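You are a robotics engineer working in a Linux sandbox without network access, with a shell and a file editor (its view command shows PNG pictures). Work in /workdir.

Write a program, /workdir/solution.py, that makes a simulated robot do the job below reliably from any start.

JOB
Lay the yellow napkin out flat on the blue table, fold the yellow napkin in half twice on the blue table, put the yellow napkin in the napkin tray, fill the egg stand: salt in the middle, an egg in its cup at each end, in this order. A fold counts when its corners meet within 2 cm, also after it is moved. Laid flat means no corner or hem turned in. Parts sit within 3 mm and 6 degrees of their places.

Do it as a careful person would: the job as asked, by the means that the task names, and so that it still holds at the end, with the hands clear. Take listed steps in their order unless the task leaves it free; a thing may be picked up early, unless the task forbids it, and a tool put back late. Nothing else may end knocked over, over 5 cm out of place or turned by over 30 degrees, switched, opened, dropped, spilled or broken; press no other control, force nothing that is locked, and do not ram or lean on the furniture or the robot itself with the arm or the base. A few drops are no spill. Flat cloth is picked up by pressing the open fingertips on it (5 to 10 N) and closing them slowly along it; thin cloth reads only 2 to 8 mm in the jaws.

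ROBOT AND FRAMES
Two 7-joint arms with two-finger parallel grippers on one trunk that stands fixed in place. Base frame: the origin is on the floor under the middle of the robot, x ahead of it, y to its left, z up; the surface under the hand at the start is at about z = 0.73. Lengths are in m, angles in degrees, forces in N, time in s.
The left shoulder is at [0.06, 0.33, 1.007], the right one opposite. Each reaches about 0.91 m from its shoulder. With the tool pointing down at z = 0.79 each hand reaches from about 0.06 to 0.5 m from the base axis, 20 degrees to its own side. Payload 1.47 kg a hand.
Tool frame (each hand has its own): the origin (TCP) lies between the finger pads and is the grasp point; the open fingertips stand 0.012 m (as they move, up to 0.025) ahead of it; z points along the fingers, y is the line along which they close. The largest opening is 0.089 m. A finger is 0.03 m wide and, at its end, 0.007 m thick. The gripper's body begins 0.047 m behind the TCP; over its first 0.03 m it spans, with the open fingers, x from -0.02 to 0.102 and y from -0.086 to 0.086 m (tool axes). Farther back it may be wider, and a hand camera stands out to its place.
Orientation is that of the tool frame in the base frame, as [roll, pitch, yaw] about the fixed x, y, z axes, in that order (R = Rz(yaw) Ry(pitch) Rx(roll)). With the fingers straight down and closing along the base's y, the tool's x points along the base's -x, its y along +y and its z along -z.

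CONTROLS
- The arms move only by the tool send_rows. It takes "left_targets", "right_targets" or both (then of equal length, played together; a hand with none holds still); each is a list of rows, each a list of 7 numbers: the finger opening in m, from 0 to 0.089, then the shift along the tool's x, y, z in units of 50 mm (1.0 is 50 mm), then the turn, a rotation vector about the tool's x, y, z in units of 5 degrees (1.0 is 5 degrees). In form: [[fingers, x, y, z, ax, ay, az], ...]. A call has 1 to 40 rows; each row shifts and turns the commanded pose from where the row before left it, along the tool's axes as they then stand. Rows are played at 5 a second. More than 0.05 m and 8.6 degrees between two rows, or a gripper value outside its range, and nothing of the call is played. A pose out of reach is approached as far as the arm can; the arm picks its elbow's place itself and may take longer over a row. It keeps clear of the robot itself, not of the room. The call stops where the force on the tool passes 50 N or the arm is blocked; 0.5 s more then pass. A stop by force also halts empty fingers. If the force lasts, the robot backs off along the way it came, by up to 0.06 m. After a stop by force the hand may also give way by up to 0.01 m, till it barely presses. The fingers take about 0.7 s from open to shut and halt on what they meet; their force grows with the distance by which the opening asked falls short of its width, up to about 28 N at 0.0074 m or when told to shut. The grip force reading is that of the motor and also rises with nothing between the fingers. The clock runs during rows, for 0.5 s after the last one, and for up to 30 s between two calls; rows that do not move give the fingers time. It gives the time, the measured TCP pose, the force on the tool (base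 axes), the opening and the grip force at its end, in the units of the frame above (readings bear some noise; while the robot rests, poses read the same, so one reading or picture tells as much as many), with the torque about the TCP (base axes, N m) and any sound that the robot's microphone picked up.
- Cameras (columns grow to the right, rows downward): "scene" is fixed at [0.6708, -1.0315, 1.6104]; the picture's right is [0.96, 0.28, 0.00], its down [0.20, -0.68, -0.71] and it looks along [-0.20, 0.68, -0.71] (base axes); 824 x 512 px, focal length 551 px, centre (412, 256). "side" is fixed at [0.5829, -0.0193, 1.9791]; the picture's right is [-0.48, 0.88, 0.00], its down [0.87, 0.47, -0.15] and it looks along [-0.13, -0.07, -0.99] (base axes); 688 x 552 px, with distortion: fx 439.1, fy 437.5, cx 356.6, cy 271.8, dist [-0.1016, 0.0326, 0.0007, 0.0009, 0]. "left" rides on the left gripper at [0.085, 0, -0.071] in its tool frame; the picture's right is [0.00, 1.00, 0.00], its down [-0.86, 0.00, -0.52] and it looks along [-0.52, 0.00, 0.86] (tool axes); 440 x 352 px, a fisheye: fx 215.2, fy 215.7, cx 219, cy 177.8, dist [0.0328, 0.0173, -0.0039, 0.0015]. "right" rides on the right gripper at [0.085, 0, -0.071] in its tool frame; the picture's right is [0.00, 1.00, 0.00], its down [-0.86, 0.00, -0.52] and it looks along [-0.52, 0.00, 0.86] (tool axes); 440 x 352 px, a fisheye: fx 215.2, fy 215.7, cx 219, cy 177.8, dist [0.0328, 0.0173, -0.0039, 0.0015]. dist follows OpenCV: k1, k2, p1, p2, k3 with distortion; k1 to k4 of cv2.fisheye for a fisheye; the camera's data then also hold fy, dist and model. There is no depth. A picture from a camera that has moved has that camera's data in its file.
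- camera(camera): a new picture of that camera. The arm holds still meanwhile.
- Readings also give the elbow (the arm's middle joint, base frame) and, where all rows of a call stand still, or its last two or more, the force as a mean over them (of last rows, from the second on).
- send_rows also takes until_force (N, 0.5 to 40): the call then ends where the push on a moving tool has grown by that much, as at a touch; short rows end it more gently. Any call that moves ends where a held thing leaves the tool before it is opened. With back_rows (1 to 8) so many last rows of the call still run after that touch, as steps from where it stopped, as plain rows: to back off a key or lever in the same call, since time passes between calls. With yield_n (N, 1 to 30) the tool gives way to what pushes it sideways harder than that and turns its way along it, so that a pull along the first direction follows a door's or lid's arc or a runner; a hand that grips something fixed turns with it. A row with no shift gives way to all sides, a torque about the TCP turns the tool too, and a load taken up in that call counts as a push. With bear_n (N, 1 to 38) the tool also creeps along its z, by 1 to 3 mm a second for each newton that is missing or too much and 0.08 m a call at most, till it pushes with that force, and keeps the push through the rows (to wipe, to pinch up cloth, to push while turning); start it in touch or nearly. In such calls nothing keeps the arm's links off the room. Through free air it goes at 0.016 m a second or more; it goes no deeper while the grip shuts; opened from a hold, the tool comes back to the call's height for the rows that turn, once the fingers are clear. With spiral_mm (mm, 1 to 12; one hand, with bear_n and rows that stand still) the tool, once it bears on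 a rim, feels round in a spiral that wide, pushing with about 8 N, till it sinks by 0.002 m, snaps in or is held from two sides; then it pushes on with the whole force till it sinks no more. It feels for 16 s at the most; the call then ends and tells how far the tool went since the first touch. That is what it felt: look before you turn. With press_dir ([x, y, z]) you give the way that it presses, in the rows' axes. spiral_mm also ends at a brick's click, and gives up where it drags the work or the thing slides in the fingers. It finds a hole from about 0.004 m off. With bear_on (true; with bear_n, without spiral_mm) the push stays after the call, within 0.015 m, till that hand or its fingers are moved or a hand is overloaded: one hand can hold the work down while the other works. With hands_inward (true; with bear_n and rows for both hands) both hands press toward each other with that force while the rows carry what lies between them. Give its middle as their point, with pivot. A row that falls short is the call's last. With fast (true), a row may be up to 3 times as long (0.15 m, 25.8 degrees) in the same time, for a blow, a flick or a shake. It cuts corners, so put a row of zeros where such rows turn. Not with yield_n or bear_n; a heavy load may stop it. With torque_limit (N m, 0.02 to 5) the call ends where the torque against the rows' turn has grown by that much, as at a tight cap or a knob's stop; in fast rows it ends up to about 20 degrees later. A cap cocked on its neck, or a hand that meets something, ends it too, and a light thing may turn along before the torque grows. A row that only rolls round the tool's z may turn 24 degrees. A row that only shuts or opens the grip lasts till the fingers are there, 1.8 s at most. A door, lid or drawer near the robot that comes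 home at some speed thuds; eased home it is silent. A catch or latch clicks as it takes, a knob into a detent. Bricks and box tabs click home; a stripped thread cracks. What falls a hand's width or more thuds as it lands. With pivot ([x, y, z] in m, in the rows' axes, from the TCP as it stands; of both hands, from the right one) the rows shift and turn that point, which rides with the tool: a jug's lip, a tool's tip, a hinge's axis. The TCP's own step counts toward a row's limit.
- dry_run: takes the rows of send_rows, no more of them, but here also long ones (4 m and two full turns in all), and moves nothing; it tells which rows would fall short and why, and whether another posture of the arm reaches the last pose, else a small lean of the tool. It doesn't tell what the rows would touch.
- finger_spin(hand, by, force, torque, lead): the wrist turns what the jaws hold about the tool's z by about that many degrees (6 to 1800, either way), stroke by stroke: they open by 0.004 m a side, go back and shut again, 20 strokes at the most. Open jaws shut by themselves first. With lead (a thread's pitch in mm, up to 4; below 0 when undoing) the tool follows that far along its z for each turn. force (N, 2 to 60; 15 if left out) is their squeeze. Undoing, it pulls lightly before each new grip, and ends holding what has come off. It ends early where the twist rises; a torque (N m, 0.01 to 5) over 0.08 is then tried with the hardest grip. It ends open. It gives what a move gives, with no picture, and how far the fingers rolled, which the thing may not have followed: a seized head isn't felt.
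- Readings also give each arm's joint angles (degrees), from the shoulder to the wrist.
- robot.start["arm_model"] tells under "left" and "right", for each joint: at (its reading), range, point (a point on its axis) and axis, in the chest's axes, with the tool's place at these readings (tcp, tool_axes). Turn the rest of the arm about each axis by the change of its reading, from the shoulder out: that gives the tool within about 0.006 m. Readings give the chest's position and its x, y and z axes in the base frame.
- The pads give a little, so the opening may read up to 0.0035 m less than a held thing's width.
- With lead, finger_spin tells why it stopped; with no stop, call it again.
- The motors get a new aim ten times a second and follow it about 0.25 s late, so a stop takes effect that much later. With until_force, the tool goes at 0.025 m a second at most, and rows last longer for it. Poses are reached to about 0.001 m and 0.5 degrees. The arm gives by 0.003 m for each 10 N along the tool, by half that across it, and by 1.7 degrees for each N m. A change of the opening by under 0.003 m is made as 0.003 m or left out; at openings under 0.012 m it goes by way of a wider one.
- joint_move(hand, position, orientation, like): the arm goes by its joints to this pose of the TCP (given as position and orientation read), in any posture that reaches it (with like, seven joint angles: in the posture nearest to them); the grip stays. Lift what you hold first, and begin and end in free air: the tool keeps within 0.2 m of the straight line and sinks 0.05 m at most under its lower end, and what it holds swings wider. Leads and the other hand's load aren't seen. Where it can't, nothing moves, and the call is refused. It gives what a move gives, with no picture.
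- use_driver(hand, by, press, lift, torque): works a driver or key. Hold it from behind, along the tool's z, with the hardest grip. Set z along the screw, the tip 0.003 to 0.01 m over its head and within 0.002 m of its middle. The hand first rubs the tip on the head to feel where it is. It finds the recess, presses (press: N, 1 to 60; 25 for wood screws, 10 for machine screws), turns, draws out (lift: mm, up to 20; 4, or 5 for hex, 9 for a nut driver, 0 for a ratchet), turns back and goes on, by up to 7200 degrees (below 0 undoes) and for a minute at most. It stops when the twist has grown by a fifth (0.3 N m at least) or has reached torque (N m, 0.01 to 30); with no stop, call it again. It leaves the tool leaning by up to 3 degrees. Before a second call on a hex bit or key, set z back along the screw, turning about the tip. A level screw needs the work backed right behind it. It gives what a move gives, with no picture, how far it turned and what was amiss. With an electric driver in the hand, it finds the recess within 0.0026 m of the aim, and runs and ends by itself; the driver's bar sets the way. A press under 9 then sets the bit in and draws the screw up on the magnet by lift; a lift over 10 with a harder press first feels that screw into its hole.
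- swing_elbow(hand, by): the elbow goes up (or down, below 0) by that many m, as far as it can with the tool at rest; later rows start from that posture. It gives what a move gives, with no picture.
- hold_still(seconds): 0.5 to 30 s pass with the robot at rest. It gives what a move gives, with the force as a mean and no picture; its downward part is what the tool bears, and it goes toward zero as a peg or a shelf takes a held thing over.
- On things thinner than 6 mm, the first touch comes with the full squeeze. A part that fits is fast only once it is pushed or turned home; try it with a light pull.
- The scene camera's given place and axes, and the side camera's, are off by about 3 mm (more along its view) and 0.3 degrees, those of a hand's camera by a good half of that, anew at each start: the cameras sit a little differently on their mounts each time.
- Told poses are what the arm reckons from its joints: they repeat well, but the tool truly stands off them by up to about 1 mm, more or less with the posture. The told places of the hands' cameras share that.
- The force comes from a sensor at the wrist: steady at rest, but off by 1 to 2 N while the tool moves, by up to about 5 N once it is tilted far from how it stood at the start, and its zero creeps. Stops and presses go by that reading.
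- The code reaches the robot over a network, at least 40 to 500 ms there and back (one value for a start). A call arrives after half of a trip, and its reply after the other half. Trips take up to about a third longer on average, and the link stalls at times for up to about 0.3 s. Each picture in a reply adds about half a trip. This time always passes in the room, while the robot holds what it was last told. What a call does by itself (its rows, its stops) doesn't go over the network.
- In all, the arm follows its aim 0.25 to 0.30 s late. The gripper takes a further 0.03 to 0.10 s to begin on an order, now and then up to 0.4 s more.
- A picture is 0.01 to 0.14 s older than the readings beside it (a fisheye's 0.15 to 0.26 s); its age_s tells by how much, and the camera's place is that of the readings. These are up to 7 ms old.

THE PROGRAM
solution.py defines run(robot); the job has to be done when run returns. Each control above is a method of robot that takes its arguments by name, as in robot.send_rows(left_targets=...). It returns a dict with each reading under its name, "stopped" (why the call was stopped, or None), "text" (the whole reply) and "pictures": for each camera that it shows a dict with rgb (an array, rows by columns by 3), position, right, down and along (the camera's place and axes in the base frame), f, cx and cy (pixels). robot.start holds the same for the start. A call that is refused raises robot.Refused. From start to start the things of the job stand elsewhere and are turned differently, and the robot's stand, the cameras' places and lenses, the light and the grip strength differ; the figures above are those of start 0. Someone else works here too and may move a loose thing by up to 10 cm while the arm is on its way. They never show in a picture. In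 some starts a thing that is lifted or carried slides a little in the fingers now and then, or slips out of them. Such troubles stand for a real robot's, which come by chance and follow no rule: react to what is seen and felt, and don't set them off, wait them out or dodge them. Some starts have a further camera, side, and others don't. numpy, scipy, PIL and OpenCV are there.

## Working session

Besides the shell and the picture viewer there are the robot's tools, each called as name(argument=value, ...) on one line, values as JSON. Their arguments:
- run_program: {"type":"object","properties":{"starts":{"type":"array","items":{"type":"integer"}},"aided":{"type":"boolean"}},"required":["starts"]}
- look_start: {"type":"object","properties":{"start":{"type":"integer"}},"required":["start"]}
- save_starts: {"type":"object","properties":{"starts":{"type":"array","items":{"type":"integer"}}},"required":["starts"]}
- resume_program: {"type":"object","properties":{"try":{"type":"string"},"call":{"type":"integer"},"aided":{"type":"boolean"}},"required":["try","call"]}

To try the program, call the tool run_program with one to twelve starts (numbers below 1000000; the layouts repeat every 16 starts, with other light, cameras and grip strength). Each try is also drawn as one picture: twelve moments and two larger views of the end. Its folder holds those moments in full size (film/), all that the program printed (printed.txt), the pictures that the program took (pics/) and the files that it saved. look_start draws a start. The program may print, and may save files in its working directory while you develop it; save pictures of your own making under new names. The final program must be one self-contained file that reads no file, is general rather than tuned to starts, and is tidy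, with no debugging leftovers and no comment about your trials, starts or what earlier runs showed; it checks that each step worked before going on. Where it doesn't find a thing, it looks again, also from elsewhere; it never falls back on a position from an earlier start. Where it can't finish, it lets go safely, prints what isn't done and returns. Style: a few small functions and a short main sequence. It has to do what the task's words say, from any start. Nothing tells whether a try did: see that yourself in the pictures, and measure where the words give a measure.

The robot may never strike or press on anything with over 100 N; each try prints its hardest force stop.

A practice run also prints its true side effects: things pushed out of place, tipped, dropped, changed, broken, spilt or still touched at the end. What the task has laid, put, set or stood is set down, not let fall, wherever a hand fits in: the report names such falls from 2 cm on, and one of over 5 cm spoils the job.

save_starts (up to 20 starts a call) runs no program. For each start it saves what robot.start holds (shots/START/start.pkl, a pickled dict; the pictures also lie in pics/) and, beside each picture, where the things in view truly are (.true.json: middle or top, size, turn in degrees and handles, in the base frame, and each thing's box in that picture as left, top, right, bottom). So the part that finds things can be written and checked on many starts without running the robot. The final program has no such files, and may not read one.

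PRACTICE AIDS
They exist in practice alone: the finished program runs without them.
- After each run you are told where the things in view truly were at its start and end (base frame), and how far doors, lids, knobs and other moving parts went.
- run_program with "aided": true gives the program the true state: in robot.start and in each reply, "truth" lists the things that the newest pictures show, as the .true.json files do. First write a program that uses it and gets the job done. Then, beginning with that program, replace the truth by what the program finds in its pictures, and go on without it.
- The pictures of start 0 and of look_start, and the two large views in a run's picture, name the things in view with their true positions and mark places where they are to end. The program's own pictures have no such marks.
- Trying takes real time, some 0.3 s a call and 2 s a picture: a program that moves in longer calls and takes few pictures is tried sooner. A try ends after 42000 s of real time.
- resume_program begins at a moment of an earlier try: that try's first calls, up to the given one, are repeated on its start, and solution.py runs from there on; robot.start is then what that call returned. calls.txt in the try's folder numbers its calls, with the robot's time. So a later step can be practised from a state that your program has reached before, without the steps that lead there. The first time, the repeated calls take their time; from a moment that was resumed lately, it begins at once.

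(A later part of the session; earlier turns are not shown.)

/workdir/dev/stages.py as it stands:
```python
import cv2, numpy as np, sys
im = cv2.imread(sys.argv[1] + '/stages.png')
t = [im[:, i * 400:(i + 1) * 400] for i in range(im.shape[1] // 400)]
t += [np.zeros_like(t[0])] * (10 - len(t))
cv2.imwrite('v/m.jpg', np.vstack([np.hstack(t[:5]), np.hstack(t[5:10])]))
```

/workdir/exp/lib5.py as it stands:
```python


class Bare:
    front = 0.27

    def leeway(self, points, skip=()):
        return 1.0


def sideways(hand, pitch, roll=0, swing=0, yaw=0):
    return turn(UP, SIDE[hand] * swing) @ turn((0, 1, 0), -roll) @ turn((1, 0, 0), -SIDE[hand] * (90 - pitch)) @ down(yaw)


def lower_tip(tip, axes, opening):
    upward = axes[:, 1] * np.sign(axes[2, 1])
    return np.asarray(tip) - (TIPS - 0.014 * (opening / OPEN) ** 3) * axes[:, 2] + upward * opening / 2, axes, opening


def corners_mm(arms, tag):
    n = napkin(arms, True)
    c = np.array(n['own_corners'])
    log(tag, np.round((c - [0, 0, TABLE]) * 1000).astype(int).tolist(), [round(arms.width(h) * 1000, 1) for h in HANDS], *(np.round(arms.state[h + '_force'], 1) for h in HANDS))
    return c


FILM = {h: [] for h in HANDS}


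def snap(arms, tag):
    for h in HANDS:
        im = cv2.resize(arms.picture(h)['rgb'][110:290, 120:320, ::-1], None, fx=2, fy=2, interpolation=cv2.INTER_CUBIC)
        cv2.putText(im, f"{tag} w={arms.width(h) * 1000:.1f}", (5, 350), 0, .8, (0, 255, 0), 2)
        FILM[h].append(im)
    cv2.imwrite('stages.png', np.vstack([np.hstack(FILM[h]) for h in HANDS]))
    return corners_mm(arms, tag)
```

```bash
cd /workdir; grep -v "joints\|quad" runs/044*/log.txt | cut -c1-230; python3 dev/stages.py runs/044*
```

```text
 225.9 view 1 0.517 [0.336, 0.165, 0.342, 0.168] [2.0, 4.0, 3.0, 3.0] own=[[0.314, -0.191, 0.735], [0.32, -0.189, 0.731], [0.318, 0.141, 0.733], [0.306, 0.132, 0.741]] top=0.744 open=0.5
 225.9 SLIDE -85 [0.0786, -0.0157]
 240.3 TRUTH slid apart 330 own=[[0.297, 0.022, 0.735], [0.3, 0.015, 0.731], [0.626, 0.052, 0.731], [0.619, 0.062, 0.736]] top=0.744 open=0.5
 242.8 view 2 0.509 [0.163, 0.34, 0.165, 0.336] [2.0, 2.0, 3.0, 4.0] own=[[0.297, 0.022, 0.735], [0.3, 0.015, 0.731], [0.626, 0.052, 0.731], [0.619, 0.062, 0.736]] top=0.744 open=0.5
 242.8 OVERHANG -5.843 [[0.2938, 0.0226], [0.3104, -0.14], [0.6483, -0.1025], [0.6271, 0.0611]] [[0.244, 0.0402], [0.244, -0.1232], [0.5839, -0.1204], [0.5795, 0.0446]]
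 253.2 TRUTH slid apart 333 own=[[0.245, 0.035, 0.734], [0.254, 0.021, 0.72], [0.578, 0.032, 0.731], [0.572, 0.042, 0.737]] top=0.744 open=0.5
 253.2 True
 255.2 view 3 0.510 [0.169, 0.337, 0.16, 0.335] [5.0, 1.0, 1.0, 3.0] own=[[0.245, 0.035, 0.734], [0.254, 0.021, 0.72], [0.578, 0.032, 0.731], [0.572, 0.042, 0.737]] top=0.744 open=0.5
 255.2 bar [0.247, -0.0536] 0.109
 259.1 SHORT {'left': [0.008, 0.064, 0.105], 'right': [0.015, -0.037, 0.103]} ["right hand out of reach, approached as far as the arm can: row 1 (row 1: the arm would meet the robot's body; short by 0.018 m and 0.0 degrees)"]
 259.1 under [[245, 35, 4], [254, 21, -10], [578, 32, 1], [572, 42, 7]] [50.3, 34.3] [0.1, -0.2, 0.2] [0.7, 0.5, -0.3]
 260.9 SHORT {'left': [0.01, 0.052, 0.078], 'right': [0.016, -0.032, 0.09]} ["right hand out of reach, approached as far as the arm can: row 1 (row 1: the arm would meet the robot's body; short by 0.005 m and 0.0 degrees)"]
 260.9 touch [[245, 35, 4], [254, 21, -10], [578, 32, 1], [572, 42, 7]] [74.5, 51.5] [0.0, 0.0, 0.3] [0.7, 0.7, -0.2]
 262.8 SHORT {'left': [0.01, 0.044, 0.05], 'right': [0.018, -0.029, 0.076]} ["right hand out of reach, approached as far as the arm can: row 1 (row 1: the arm would meet the robot's body; short by 0.008 m and 0.0 degrees)"]
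 262.8 raised [[245, 35, 4], [254, 21, -10], [578, 32, 1], [572, 42, 7]] [58.5, 40.6] [0.1, -0.4, 0.3] [0.6, 0.5, -0.3]
 264.6 SHORT {'left': [0.0, 0.04, 0.047], 'right': [0.008, -0.028, 0.076]} ["right hand out of reach, approached as far as the arm can: row 1 (row 1: the arm would meet the robot's body; short by 0.004 m and 0.0 degrees)"]
 264.6 shoved [[245, 35, 4], [254, 21, -10], [578, 32, 1], [572, 42, 7]] [39.4, 27.7] [0.0, -0.2, 0.4] [0.7, 0.4, -0.5]
 266.5 SHORT {'left': [0.0, 0.024, 0.048], 'right': [0.008, -0.021, 0.084]} ["right hand out of reach, approached as far as the arm can: row 1 (row 1: the arm would meet the robot's body; short by 0.017 m and 0.0 degrees)"]
 266.5 shut [[245, 35, 4], [254, 21, -10], [578, 32, 1], [572, 42, 7]] [28.5, 19.5] [0.1, -0.3, 0.3] [0.9, 0.6, -0.5]
 268.4 SHORT {'left': [-0.004, 0.019, 0.026], 'right': [0.003, -0.021, 0.068]} ["right hand out of reach, approached as far as the arm can: row 1 (row 1: the arm would meet the robot's body; short by 0.014 m and 0.0 degrees)"]
 273.3 hung [[245, 35, 4], [254, 21, -10], [578, 32, 1], [572, 42, 7]] [0.0, 0.0] [0.4, -0.3, 0.0] [0.8, 0.5, 0.0]
 280.1 look [[245, 35, 4], [254, 21, -10], [578, 32, 1], [572, 42, 7]] [0.0, 0.0] [0.2, -0.5, 0.3] [0.6, 0.5, -0.3]
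 280.1 corners None None expected [[0.305, 0.0324], [0.305, -0.1266]]
 280.1 aim [0.416, 0.0265] [0.426, -0.0595] 0
 284.3 down [[245, 35, 4], [254, 21, -10], [578, 32, 1], [572, 42, 7]] [0.0, 0.0] [0.3, -0.3, 0.3] [0.7, 0.9, -0.2]
 287.1 released [[246, 35, 4], [254, 21, -10], [578, 32, 1], [571, 40, 7]] [19.9, 19.5] [0.4, -0.4, 0.4] [0.9, 1.4, 0.6]
 291.3 view 6 0.513 [0.166, 0.336, 0.164, 0.336] [1.0, 1.0, 3.0, 3.0] own=[[0.246, 0.035, 0.734], [0.254, 0.021, 0.72], [0.578, 0.032, 0.731], [0.571, 0.04, 0.737]] top=0.745 open=0.49
```

View /workdir/v/m.jpg

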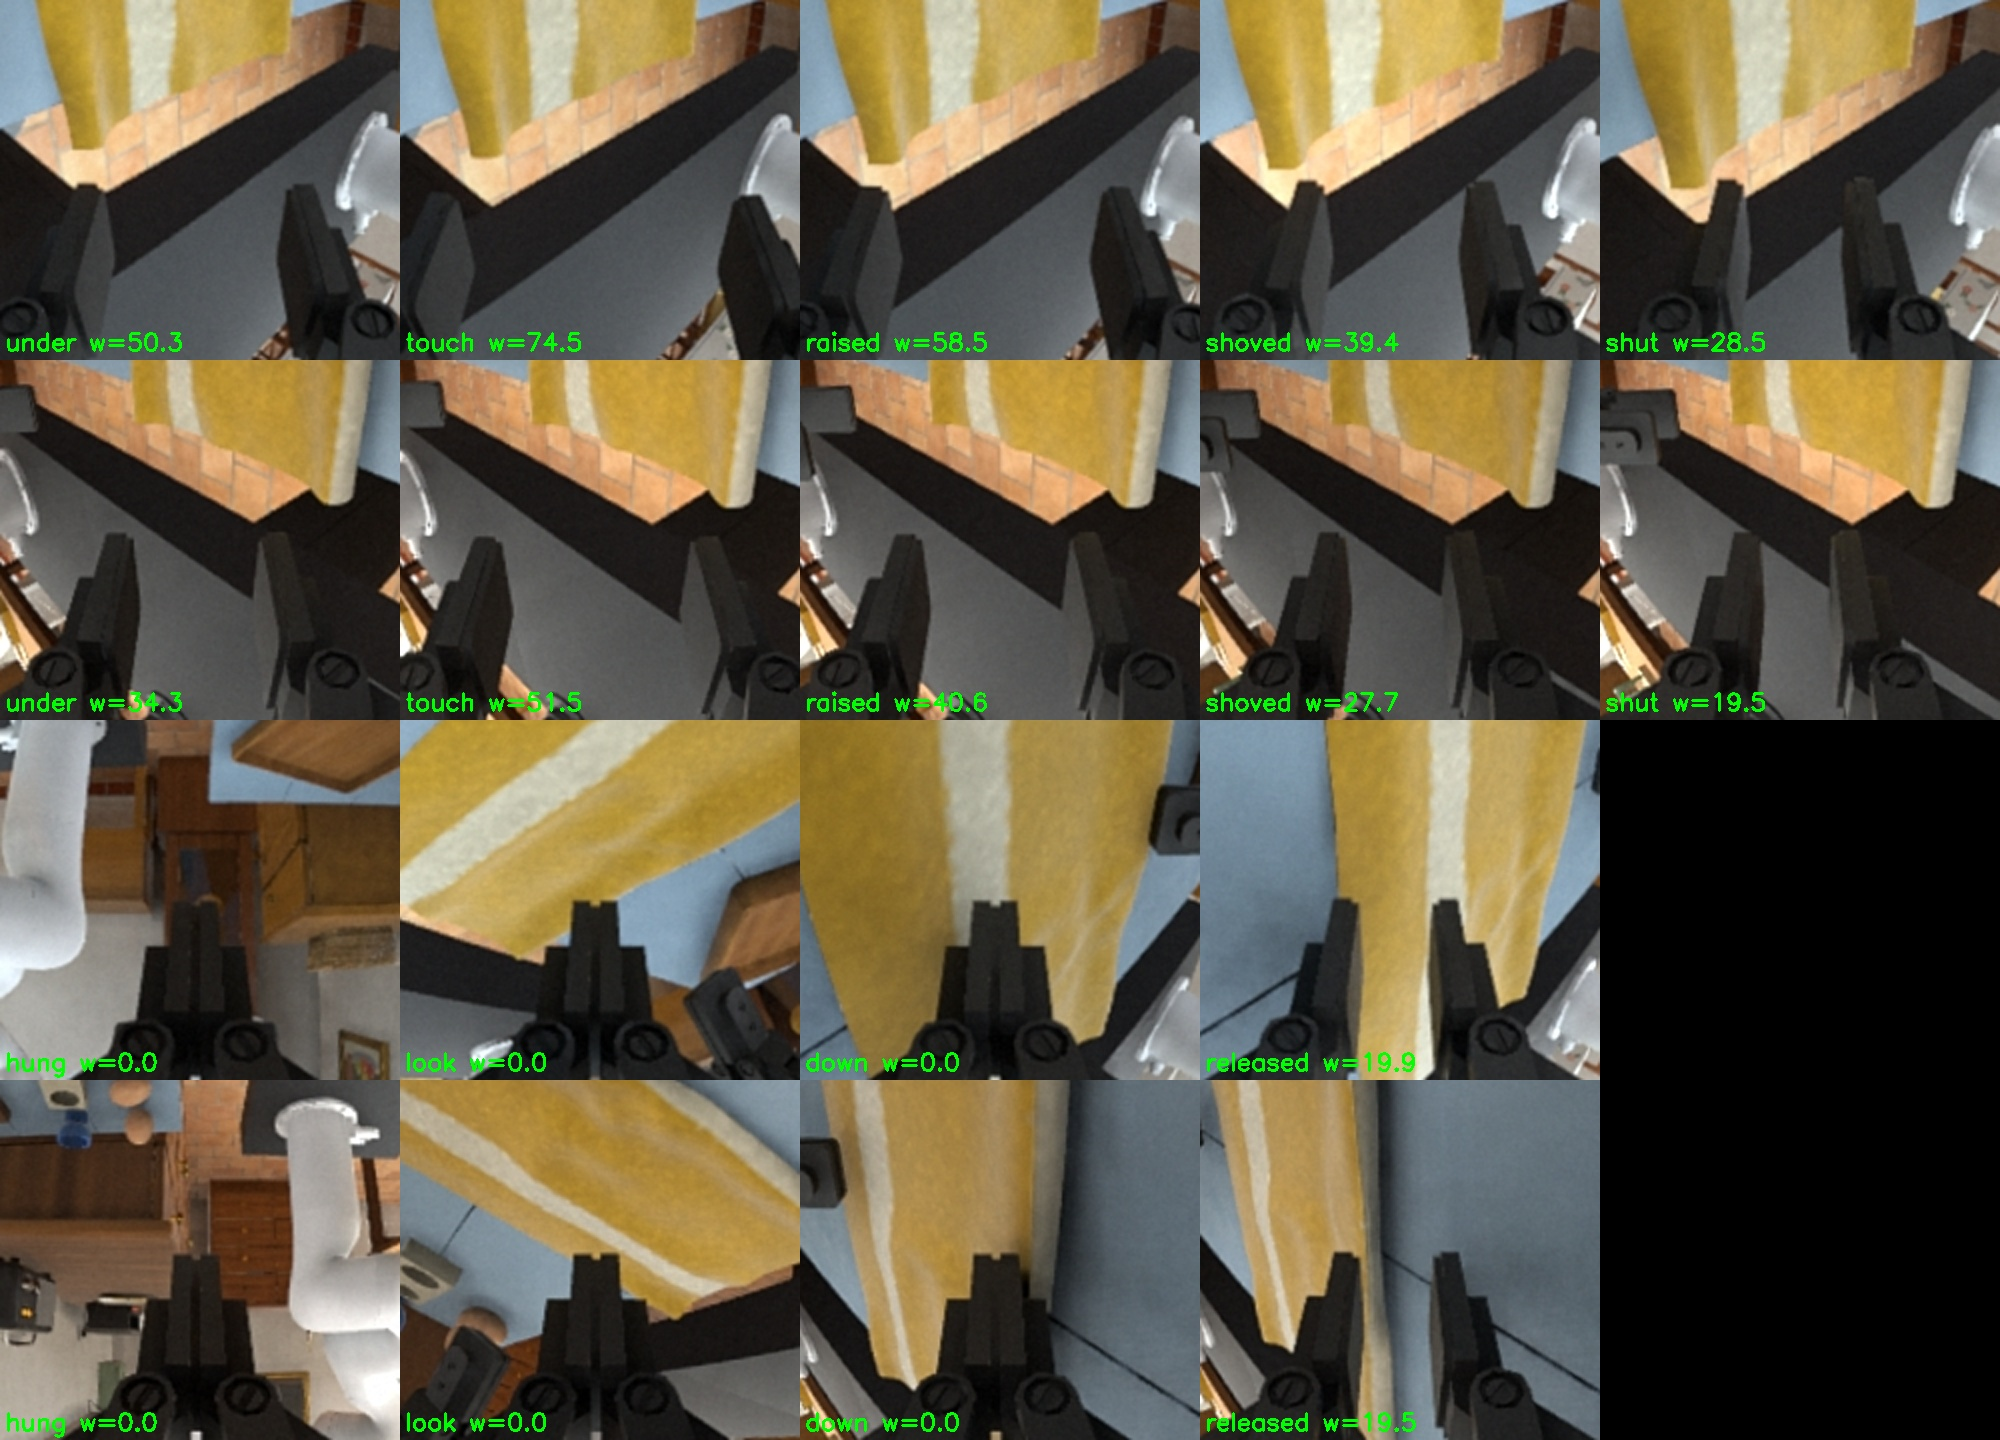

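```bash
cd /workdir && wc -l src/* exp/lib5.py exp/lib6.py exp/e44.py && cat build.sh x.sh
```

```text
   51 src/a_head.py
  133 src/b_arms.py
   98 src/c_vision.py
  216 src/d_things.py
  364 src/e_place.py
  179 src/f_napkin.py
  269 src/g_cloth.py
  301 src/h_fold.py
  132 src/y_debug.py
   22 src/z_main.py
   35 exp/lib5.py
   62 exp/lib6.py
   35 exp/e44.py
 1897 total
cd /workdir; cat src/[a-z]_*.py > solution.py; python3 -c "import solution"
cat src/[a-y]_*.py "$@" > solution.py; python3 -c "import solution"
```

```bash
cd /workdir && cat src/a_head.py src/b_arms.py src/c_vision.py
```

```text
"""Lays out, folds and stows the napkin, then fills the egg stand."""
import collections
import contextlib
import itertools

import cv2
import numpy as np
from scipy import ndimage, optimize, spatial
from scipy.spatial.transform import Rotation

HANDS = ('left', 'right')
SIDE = {'left': 1, 'right': -1}
TABLE = 0.73
OPEN = 0.089
TIPS = 0.026            # from the TCP to the tips of nearly shut fingers
CLOTH = 0.33            # the napkin's side
UP = np.array([0.0, 0.0, 1.0])


class Failed(Exception):
    """A step that cannot be finished."""


def unit(v):
    return np.asarray(v, float) / max(np.linalg.norm(v), 1e-9)


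def heading(degrees):
    return np.array([np.cos(np.radians(degrees)), np.sin(np.radians(degrees))])


def bearing(v):
    return np.degrees(np.arctan2(v[1], v[0]))


def wrapped(degrees):
    return (degrees + 180) % 360 - 180


def at(xy, z):
    return np.array([xy[0], xy[1], z])


def best(choices):
    """The (merit, choice) pair with the most merit."""
    return max(choices, key=lambda pair: pair[0])


def turn(axis, degrees):
    return Rotation.from_rotvec(unit(axis) * np.radians(degrees)).as_matrix()


# ---------------------------------------------------------------- arms

def down(yaw):
    """Fingers down; at yaw 0 they close along y and the camera is on the robot's side."""
    return turn(UP, yaw) @ np.diag([-1.0, 1.0, -1.0])


def from_shoulder(hand, p):
    return np.asarray(p) - [0.06, 0.33 * SIDE[hand], 1.007]


def in_reach(hand, p, axes):
    pointing = axes[..., 2]
    v = from_shoulder(hand, p) - 0.247 * pointing
    return np.hypot((v * pointing).sum(-1), np.linalg.norm(np.cross(v, pointing), axis=-1) - 0.076) < 0.622


def reaching(hand, p, yaw):
    """Fingers down, and leaning outward no more than the reach demands."""
    v = from_shoulder(hand, p)
    choices = Rotation.from_rotvec(np.outer(np.radians(range(0, 80, 2)), unit([v[1], -v[0], 0]))).as_matrix() @ down(yaw)
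    return choices[np.argmax(np.r_[in_reach(hand, p, choices)[:-1], True])]


def wrist_allows(hand, xy, yaw):
    """Whether the wrist's last joint keeps off its ends with the hand at this place and yaw."""
    return abs(SIDE[hand] * (yaw - bearing(from_shoulder(hand, at(xy, 0)))) - 180) < 173


def pack(hand, p, axes, opening):
    """A pose as numbers to interpolate: position, lean (a rotation vector), the wrist's yaw, opening."""
    axis = np.cross(-UP, axes[:, 2])
    lean = unit(axis) * np.arctan2(np.linalg.norm(axis), -axes[2, 2])
    yaw = bearing(-(Rotation.from_rotvec(-lean).as_matrix() @ axes)[:, 0])
    return np.r_[p, lean, np.radians(SIDE[hand] * ((SIDE[hand] * yaw + 20) % 360 - 20)), opening]


def unpack(v):
    return v[:3], Rotation.from_rotvec(v[3:6]).as_matrix() @ down(np.degrees(v[6])), v[7]


def hand_points(p, axes, opening):
    """Points on the fingers, body and camera of a hand in this pose."""
    fingers = [(x, side * (opening / 2 + out), z) for x in (-0.015, 0, 0.015) for side in (-1, 1)
               for out, z in ((0.007, TIPS), (0.015, 0), (0.03, -0.025), (0.042, -0.047))]
    body = [(x, y, -0.085) for x in (-0.035, 0, 0.035) for y in np.linspace(-0.06, 0.06, 5)]
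    camera = [(x, y, z) for x, z in ((0.07, -0.06), (0.102, -0.047), (0.11, -0.085)) for y in (-0.025, 0, 0.025)]
    return p + np.array(fingers + body + camera) @ axes.T


class Arms:
    """Moves the hands along straight lines in the base frame and keeps the last readings."""

    def __init__(self, robot):
        self.robot = robot
        self.state = dict(robot.start)
        self.grip = {h: min(OPEN, self.state[h + '_width']) for h in HANDS}
        self.lens_offset = {h: np.zeros(3) for h in HANDS}
        self.hue = {}

    def position(self, hand):
        return np.array(self.state[hand + '_position'], float)

    def axes(self, hand):
        return Rotation.from_euler('xyz', self.state[hand + '_orientation'], degrees=True).as_matrix()

    def width(self, hand):
        return self.state[hand + '_width']

    def picture(self, hand):
        self.state.update(self.robot.camera(camera=hand))
        pic = self.state['pictures'][hand]
        return dict(pic, position=pic['position'] + self.axes(hand) @ self.lens_offset[hand],
                    hue=self.hue.setdefault(hand, table_hue(pic)))

    def rows(self, legs, step, swing):
        now = {h: (self.position(h), self.axes(h), self.grip[h]) for h in HANDS if any(h in leg for leg in legs)}
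        rows = {h: [] for h in now}
        for leg in legs:
            goal = {h: tuple(old if new is None else new for old, new in
                             itertools.zip_longest(now[h], leg.get(h, ()))) for h in now}
            ends = {h: (pack(h, *now[h]), pack(h, *goal[h])) for h in now}
            count = max([leg.get('rows', 1)] + [int(np.ceil(max(
                np.linalg.norm((b - a)[:3]) / leg.get('step', step),
                np.degrees(np.hypot(np.linalg.norm((b - a)[3:6]) * 1.3, (b - a)[6] * 1.05)) / swing))) for a, b in ends.values()])
            for h, (a, b) in ends.items():
                for p, axes, opening in map(unpack, np.linspace(a, b, count + 1)[1:]):
                    last_p, last_axes, _ = now[h]
                    twist = Rotation.from_matrix(last_axes.T @ axes).as_rotvec(degrees=True)
                    rows[h].append(np.r_[np.clip(opening, 0, OPEN), last_axes.T @ (p - last_p) / 0.05, twist / 5].tolist())
                    now[h] = (p, axes, opening)
        return rows, {h: pose[0] for h, pose in now.items()}

    def move(self, *legs, step=0.048, **options):
        """Each leg maps hands to (position, axes, opening); None keeps a value. Returns what cut the move short."""
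        rows, goals = self.rows(legs, step, 22 if options.get('fast') else 8)
        for i in range(0, len(next(iter(rows.values()))), 40):
            part = {h: r[i:i + 40] for h, r in rows.items()}
            self.state.update(self.robot.send_rows(**{h + '_targets': r for h, r in part.items()}, **options))
            if self.state['stopped']:
                log('STOP', self.state['stopped'])
                return self.state['stopped']
            self.grip.update({h: r[-1][0] for h, r in part.items()})
        if any(np.linalg.norm(self.position(h) - goal) > 0.015 for h, goal in goals.items()):
            log('SHORT', {h: np.round(self.position(h) - goal, 3).tolist() for h, goal in goals.items()}, repr([l for l in self.state['text'].split('\n') if 'short' in l]))
            return 'out of reach'

    def travel(self, *legs):
        """A quick move through free air that comes to rest after each leg."""
        return self.move(*(part for leg in legs for part in (leg, {})), {}, step=0.09, fast=True)

    def can(self, *legs):
        rows, _ = self.rows(legs, 0.09, 22)
        text = self.robot.dry_run(**{h + '_targets': r[:40] for h, r in rows.items()})['text']
        if 'fall short' in text:
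            log('CANNOT', text)
        return 'fall short' not in text

    def settle(self, poses):
        """Takes empty hands to these poses high over the table, by the joints if an arm has wound itself up."""
        self.travel(poses)
        for hand in [*poses] * 2:
            p, axes, _ = poses[hand]
            inward = -SIDE[hand] * bearing(from_shoulder(hand, p))
            like = [inward, 0, 0, 110, 0, 70, inward - 180 + SIDE[hand] * np.degrees(pack(hand, p, axes, 0)[6])]
            strain = np.abs(np.subtract(self.state[hand + '_joint angles'], like))[[0, 2, 3, 6]].max()
            if strain > 85 or np.linalg.norm(self.position(hand) - p) > 0.015:
                log('WOUND', hand, np.round(self.state[hand + '_joint angles']), np.round(like), self.position(hand) - p)
                with contextlib.suppress(self.robot.Refused):
                    angles = Rotation.from_matrix(axes).as_euler('xyz', degrees=True)
                    self.state.update(self.robot.joint_move(hand=hand, position=list(p), orientation=list(angles), like=like))
                    log('UNWOUND', hand, np.round(self.state[hand + '_joint angles']))

# ---------------------------------------------------------------- pictures

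def project(pic, points):
    """Pixel (column, row) of base-frame points in a hand camera's fisheye picture."""
    v = np.asarray(points, float) - pic['position']
    x, y, z = v @ pic['right'], v @ pic['down'], v @ pic['along']
    r = np.maximum(np.hypot(x, y), 1e-9)
    angle = np.arctan2(r, z)
    scale = angle * np.polyval([*pic['dist'][::-1], 1], angle ** 2) / r
    return np.stack([pic['cx'] + pic['f'] * scale * x, pic['cy'] + pic['fy'] * scale * y], -1) - 0.5


def log_colours(pic):
    r, g, b = np.log(cv2.GaussianBlur(pic['rgb'].astype(np.float32), (0, 0), 0.6) + 4).transpose(2, 0, 1)
    return np.dstack([r - g, g - b, g])


def table_hue(pic):
    """Redness and yellowness of the table, the bluest wide surface in a picture from well above it."""
    upper = log_colours(pic)[:210, 60:380].reshape(-1, 3)
    upper = upper[upper[:, 2] > np.log(55), :2]
    return np.median(upper[upper.sum(1) < np.percentile(upper.sum(1), 10) + 0.15], 0)


def tints(pic):
    """Per pixel, against the table's blue: redness, yellowness and brightness (log ratios)."""
    colours = log_colours(pic)
    upper = colours[:210, 60:380].reshape(-1, 3)
    off = np.abs(upper[:, :2] - pic['hue']).sum(1) + (upper[:, 2] < np.log(55))
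    return colours - np.r_[pic['hue'], np.median(upper[off <= max(0.08, np.percentile(off, 3)), 2])].astype(np.float32)


class Overhead:
    """A picture laid onto a level plane: rows run along x, columns along y."""

    def __init__(self, pic, centre, half, z=TABLE, cell=0.001):
        self.cell, self.origin, self.z, self.lens = cell, np.asarray(centre[:2]) - half, z, pic['position']
        self.pic = pic  # debug
        count = np.round(2 * np.broadcast_to(half, 2) / cell).astype(int)
        self.xy = self.origin + cell * np.moveaxis(np.indices(count), 0, -1)
        self.uv = project(pic, np.dstack([self.xy, np.full(count, z)])).astype(np.float32)
        self.red, self.yellow, self.light = cv2.remap(tints(pic), self.uv, None, cv2.INTER_LINEAR,
                                                      borderValue=(0, 0, -9)).transpose(2, 0, 1)

    def sample(self, image, xy):
        return ndimage.map_coordinates(image, np.moveaxis((xy - self.origin) / self.cell, -1, 0), order=1)

    def silhouette(self, points):
        """The polygon, counterclockwise, that a convex body covers in this view."""
        rays = points - self.lens
        flat = (self.lens + rays * (self.z - self.lens[2]) / rays[:, 2:])[:, :2]
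        return flat[cv2.convexHull(flat.astype(np.float32), returnPoints=False)[:, 0]]

    def covered(self, polygon, margin=0.0):
        mask = np.zeros(self.red.shape, np.uint8)
        cv2.fillPoly(mask, [np.round((polygon - self.origin) / self.cell).astype(np.int32)[:, ::-1]], 1)
        return morph(mask, cv2.MORPH_DILATE, round(margin / self.cell))


def disc(radius):
    return cv2.getStructuringElement(cv2.MORPH_ELLIPSE, (2 * radius + 1,) * 2)


def morph(mask, operation, radius):
    return cv2.morphologyEx(mask.astype(np.uint8), operation, disc(radius)) > 0


def napkin_mask(view):
    yellow = morph((view.yellow > 0.42) & (view.yellow > 1.6 * view.red) & (view.light > -1.2), cv2.MORPH_OPEN, 2)
    wood = morph((view.red > 0.33) & (view.yellow < 1.35 * view.red), cv2.MORPH_OPEN, 4)
    pale = (view.red + view.yellow > 0.25) & (view.light > -0.7) & ~morph(wood, cv2.MORPH_DILATE, 3)
    rim = view.red + view.yellow > 0.45 * cv2.dilate(view.red + view.yellow, disc(3))
    mask = morph(yellow | (pale & rim & morph(yellow, cv2.MORPH_DILATE, 16)), cv2.MORPH_CLOSE, 2)
    labels, count = ndimage.label(morph(mask, cv2.MORPH_OPEN, 1))
    if count == 0:
        return mask
    return ndimage.binary_fill_holes(labels == 1 + np.argmax(ndimage.sum(yellow, labels, range(1, count + 1))))


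def trace(view, mask):
    """The mask's outline in the base frame, counterclockwise, a point every millimetre."""
    ring = max(cv2.findContours(mask.astype(np.uint8), cv2.RETR_EXTERNAL, cv2.CHAIN_APPROX_NONE)[0], key=len)
    ring = ndimage.gaussian_filter1d(view.origin + view.cell * ring[:, 0, ::-1], 1.2, axis=0, mode='wrap')
    ring = ring if cv2.contourArea(ring.astype(np.float32), True) > 0 else ring[::-1]
    return resample(ring)


def resample(polygon, count=None):
    """Evenly spaced points round a polygon: so many, or one every millimetre."""
    closed = np.r_[polygon, polygon[:1]]
    way = np.r_[0, np.cumsum(np.linalg.norm(np.diff(closed, axis=0), axis=1))]
    stops = np.linspace(0, way[-1], count or max(3, round(way[-1] / 0.001)), endpoint=False)
    return np.stack([np.interp(stops, way, closed[:, k]) for k in (0, 1)], 1)


def cross(a, b):
    return a[..., 0] * b[..., 1] - a[..., 1] * b[..., 0]
```

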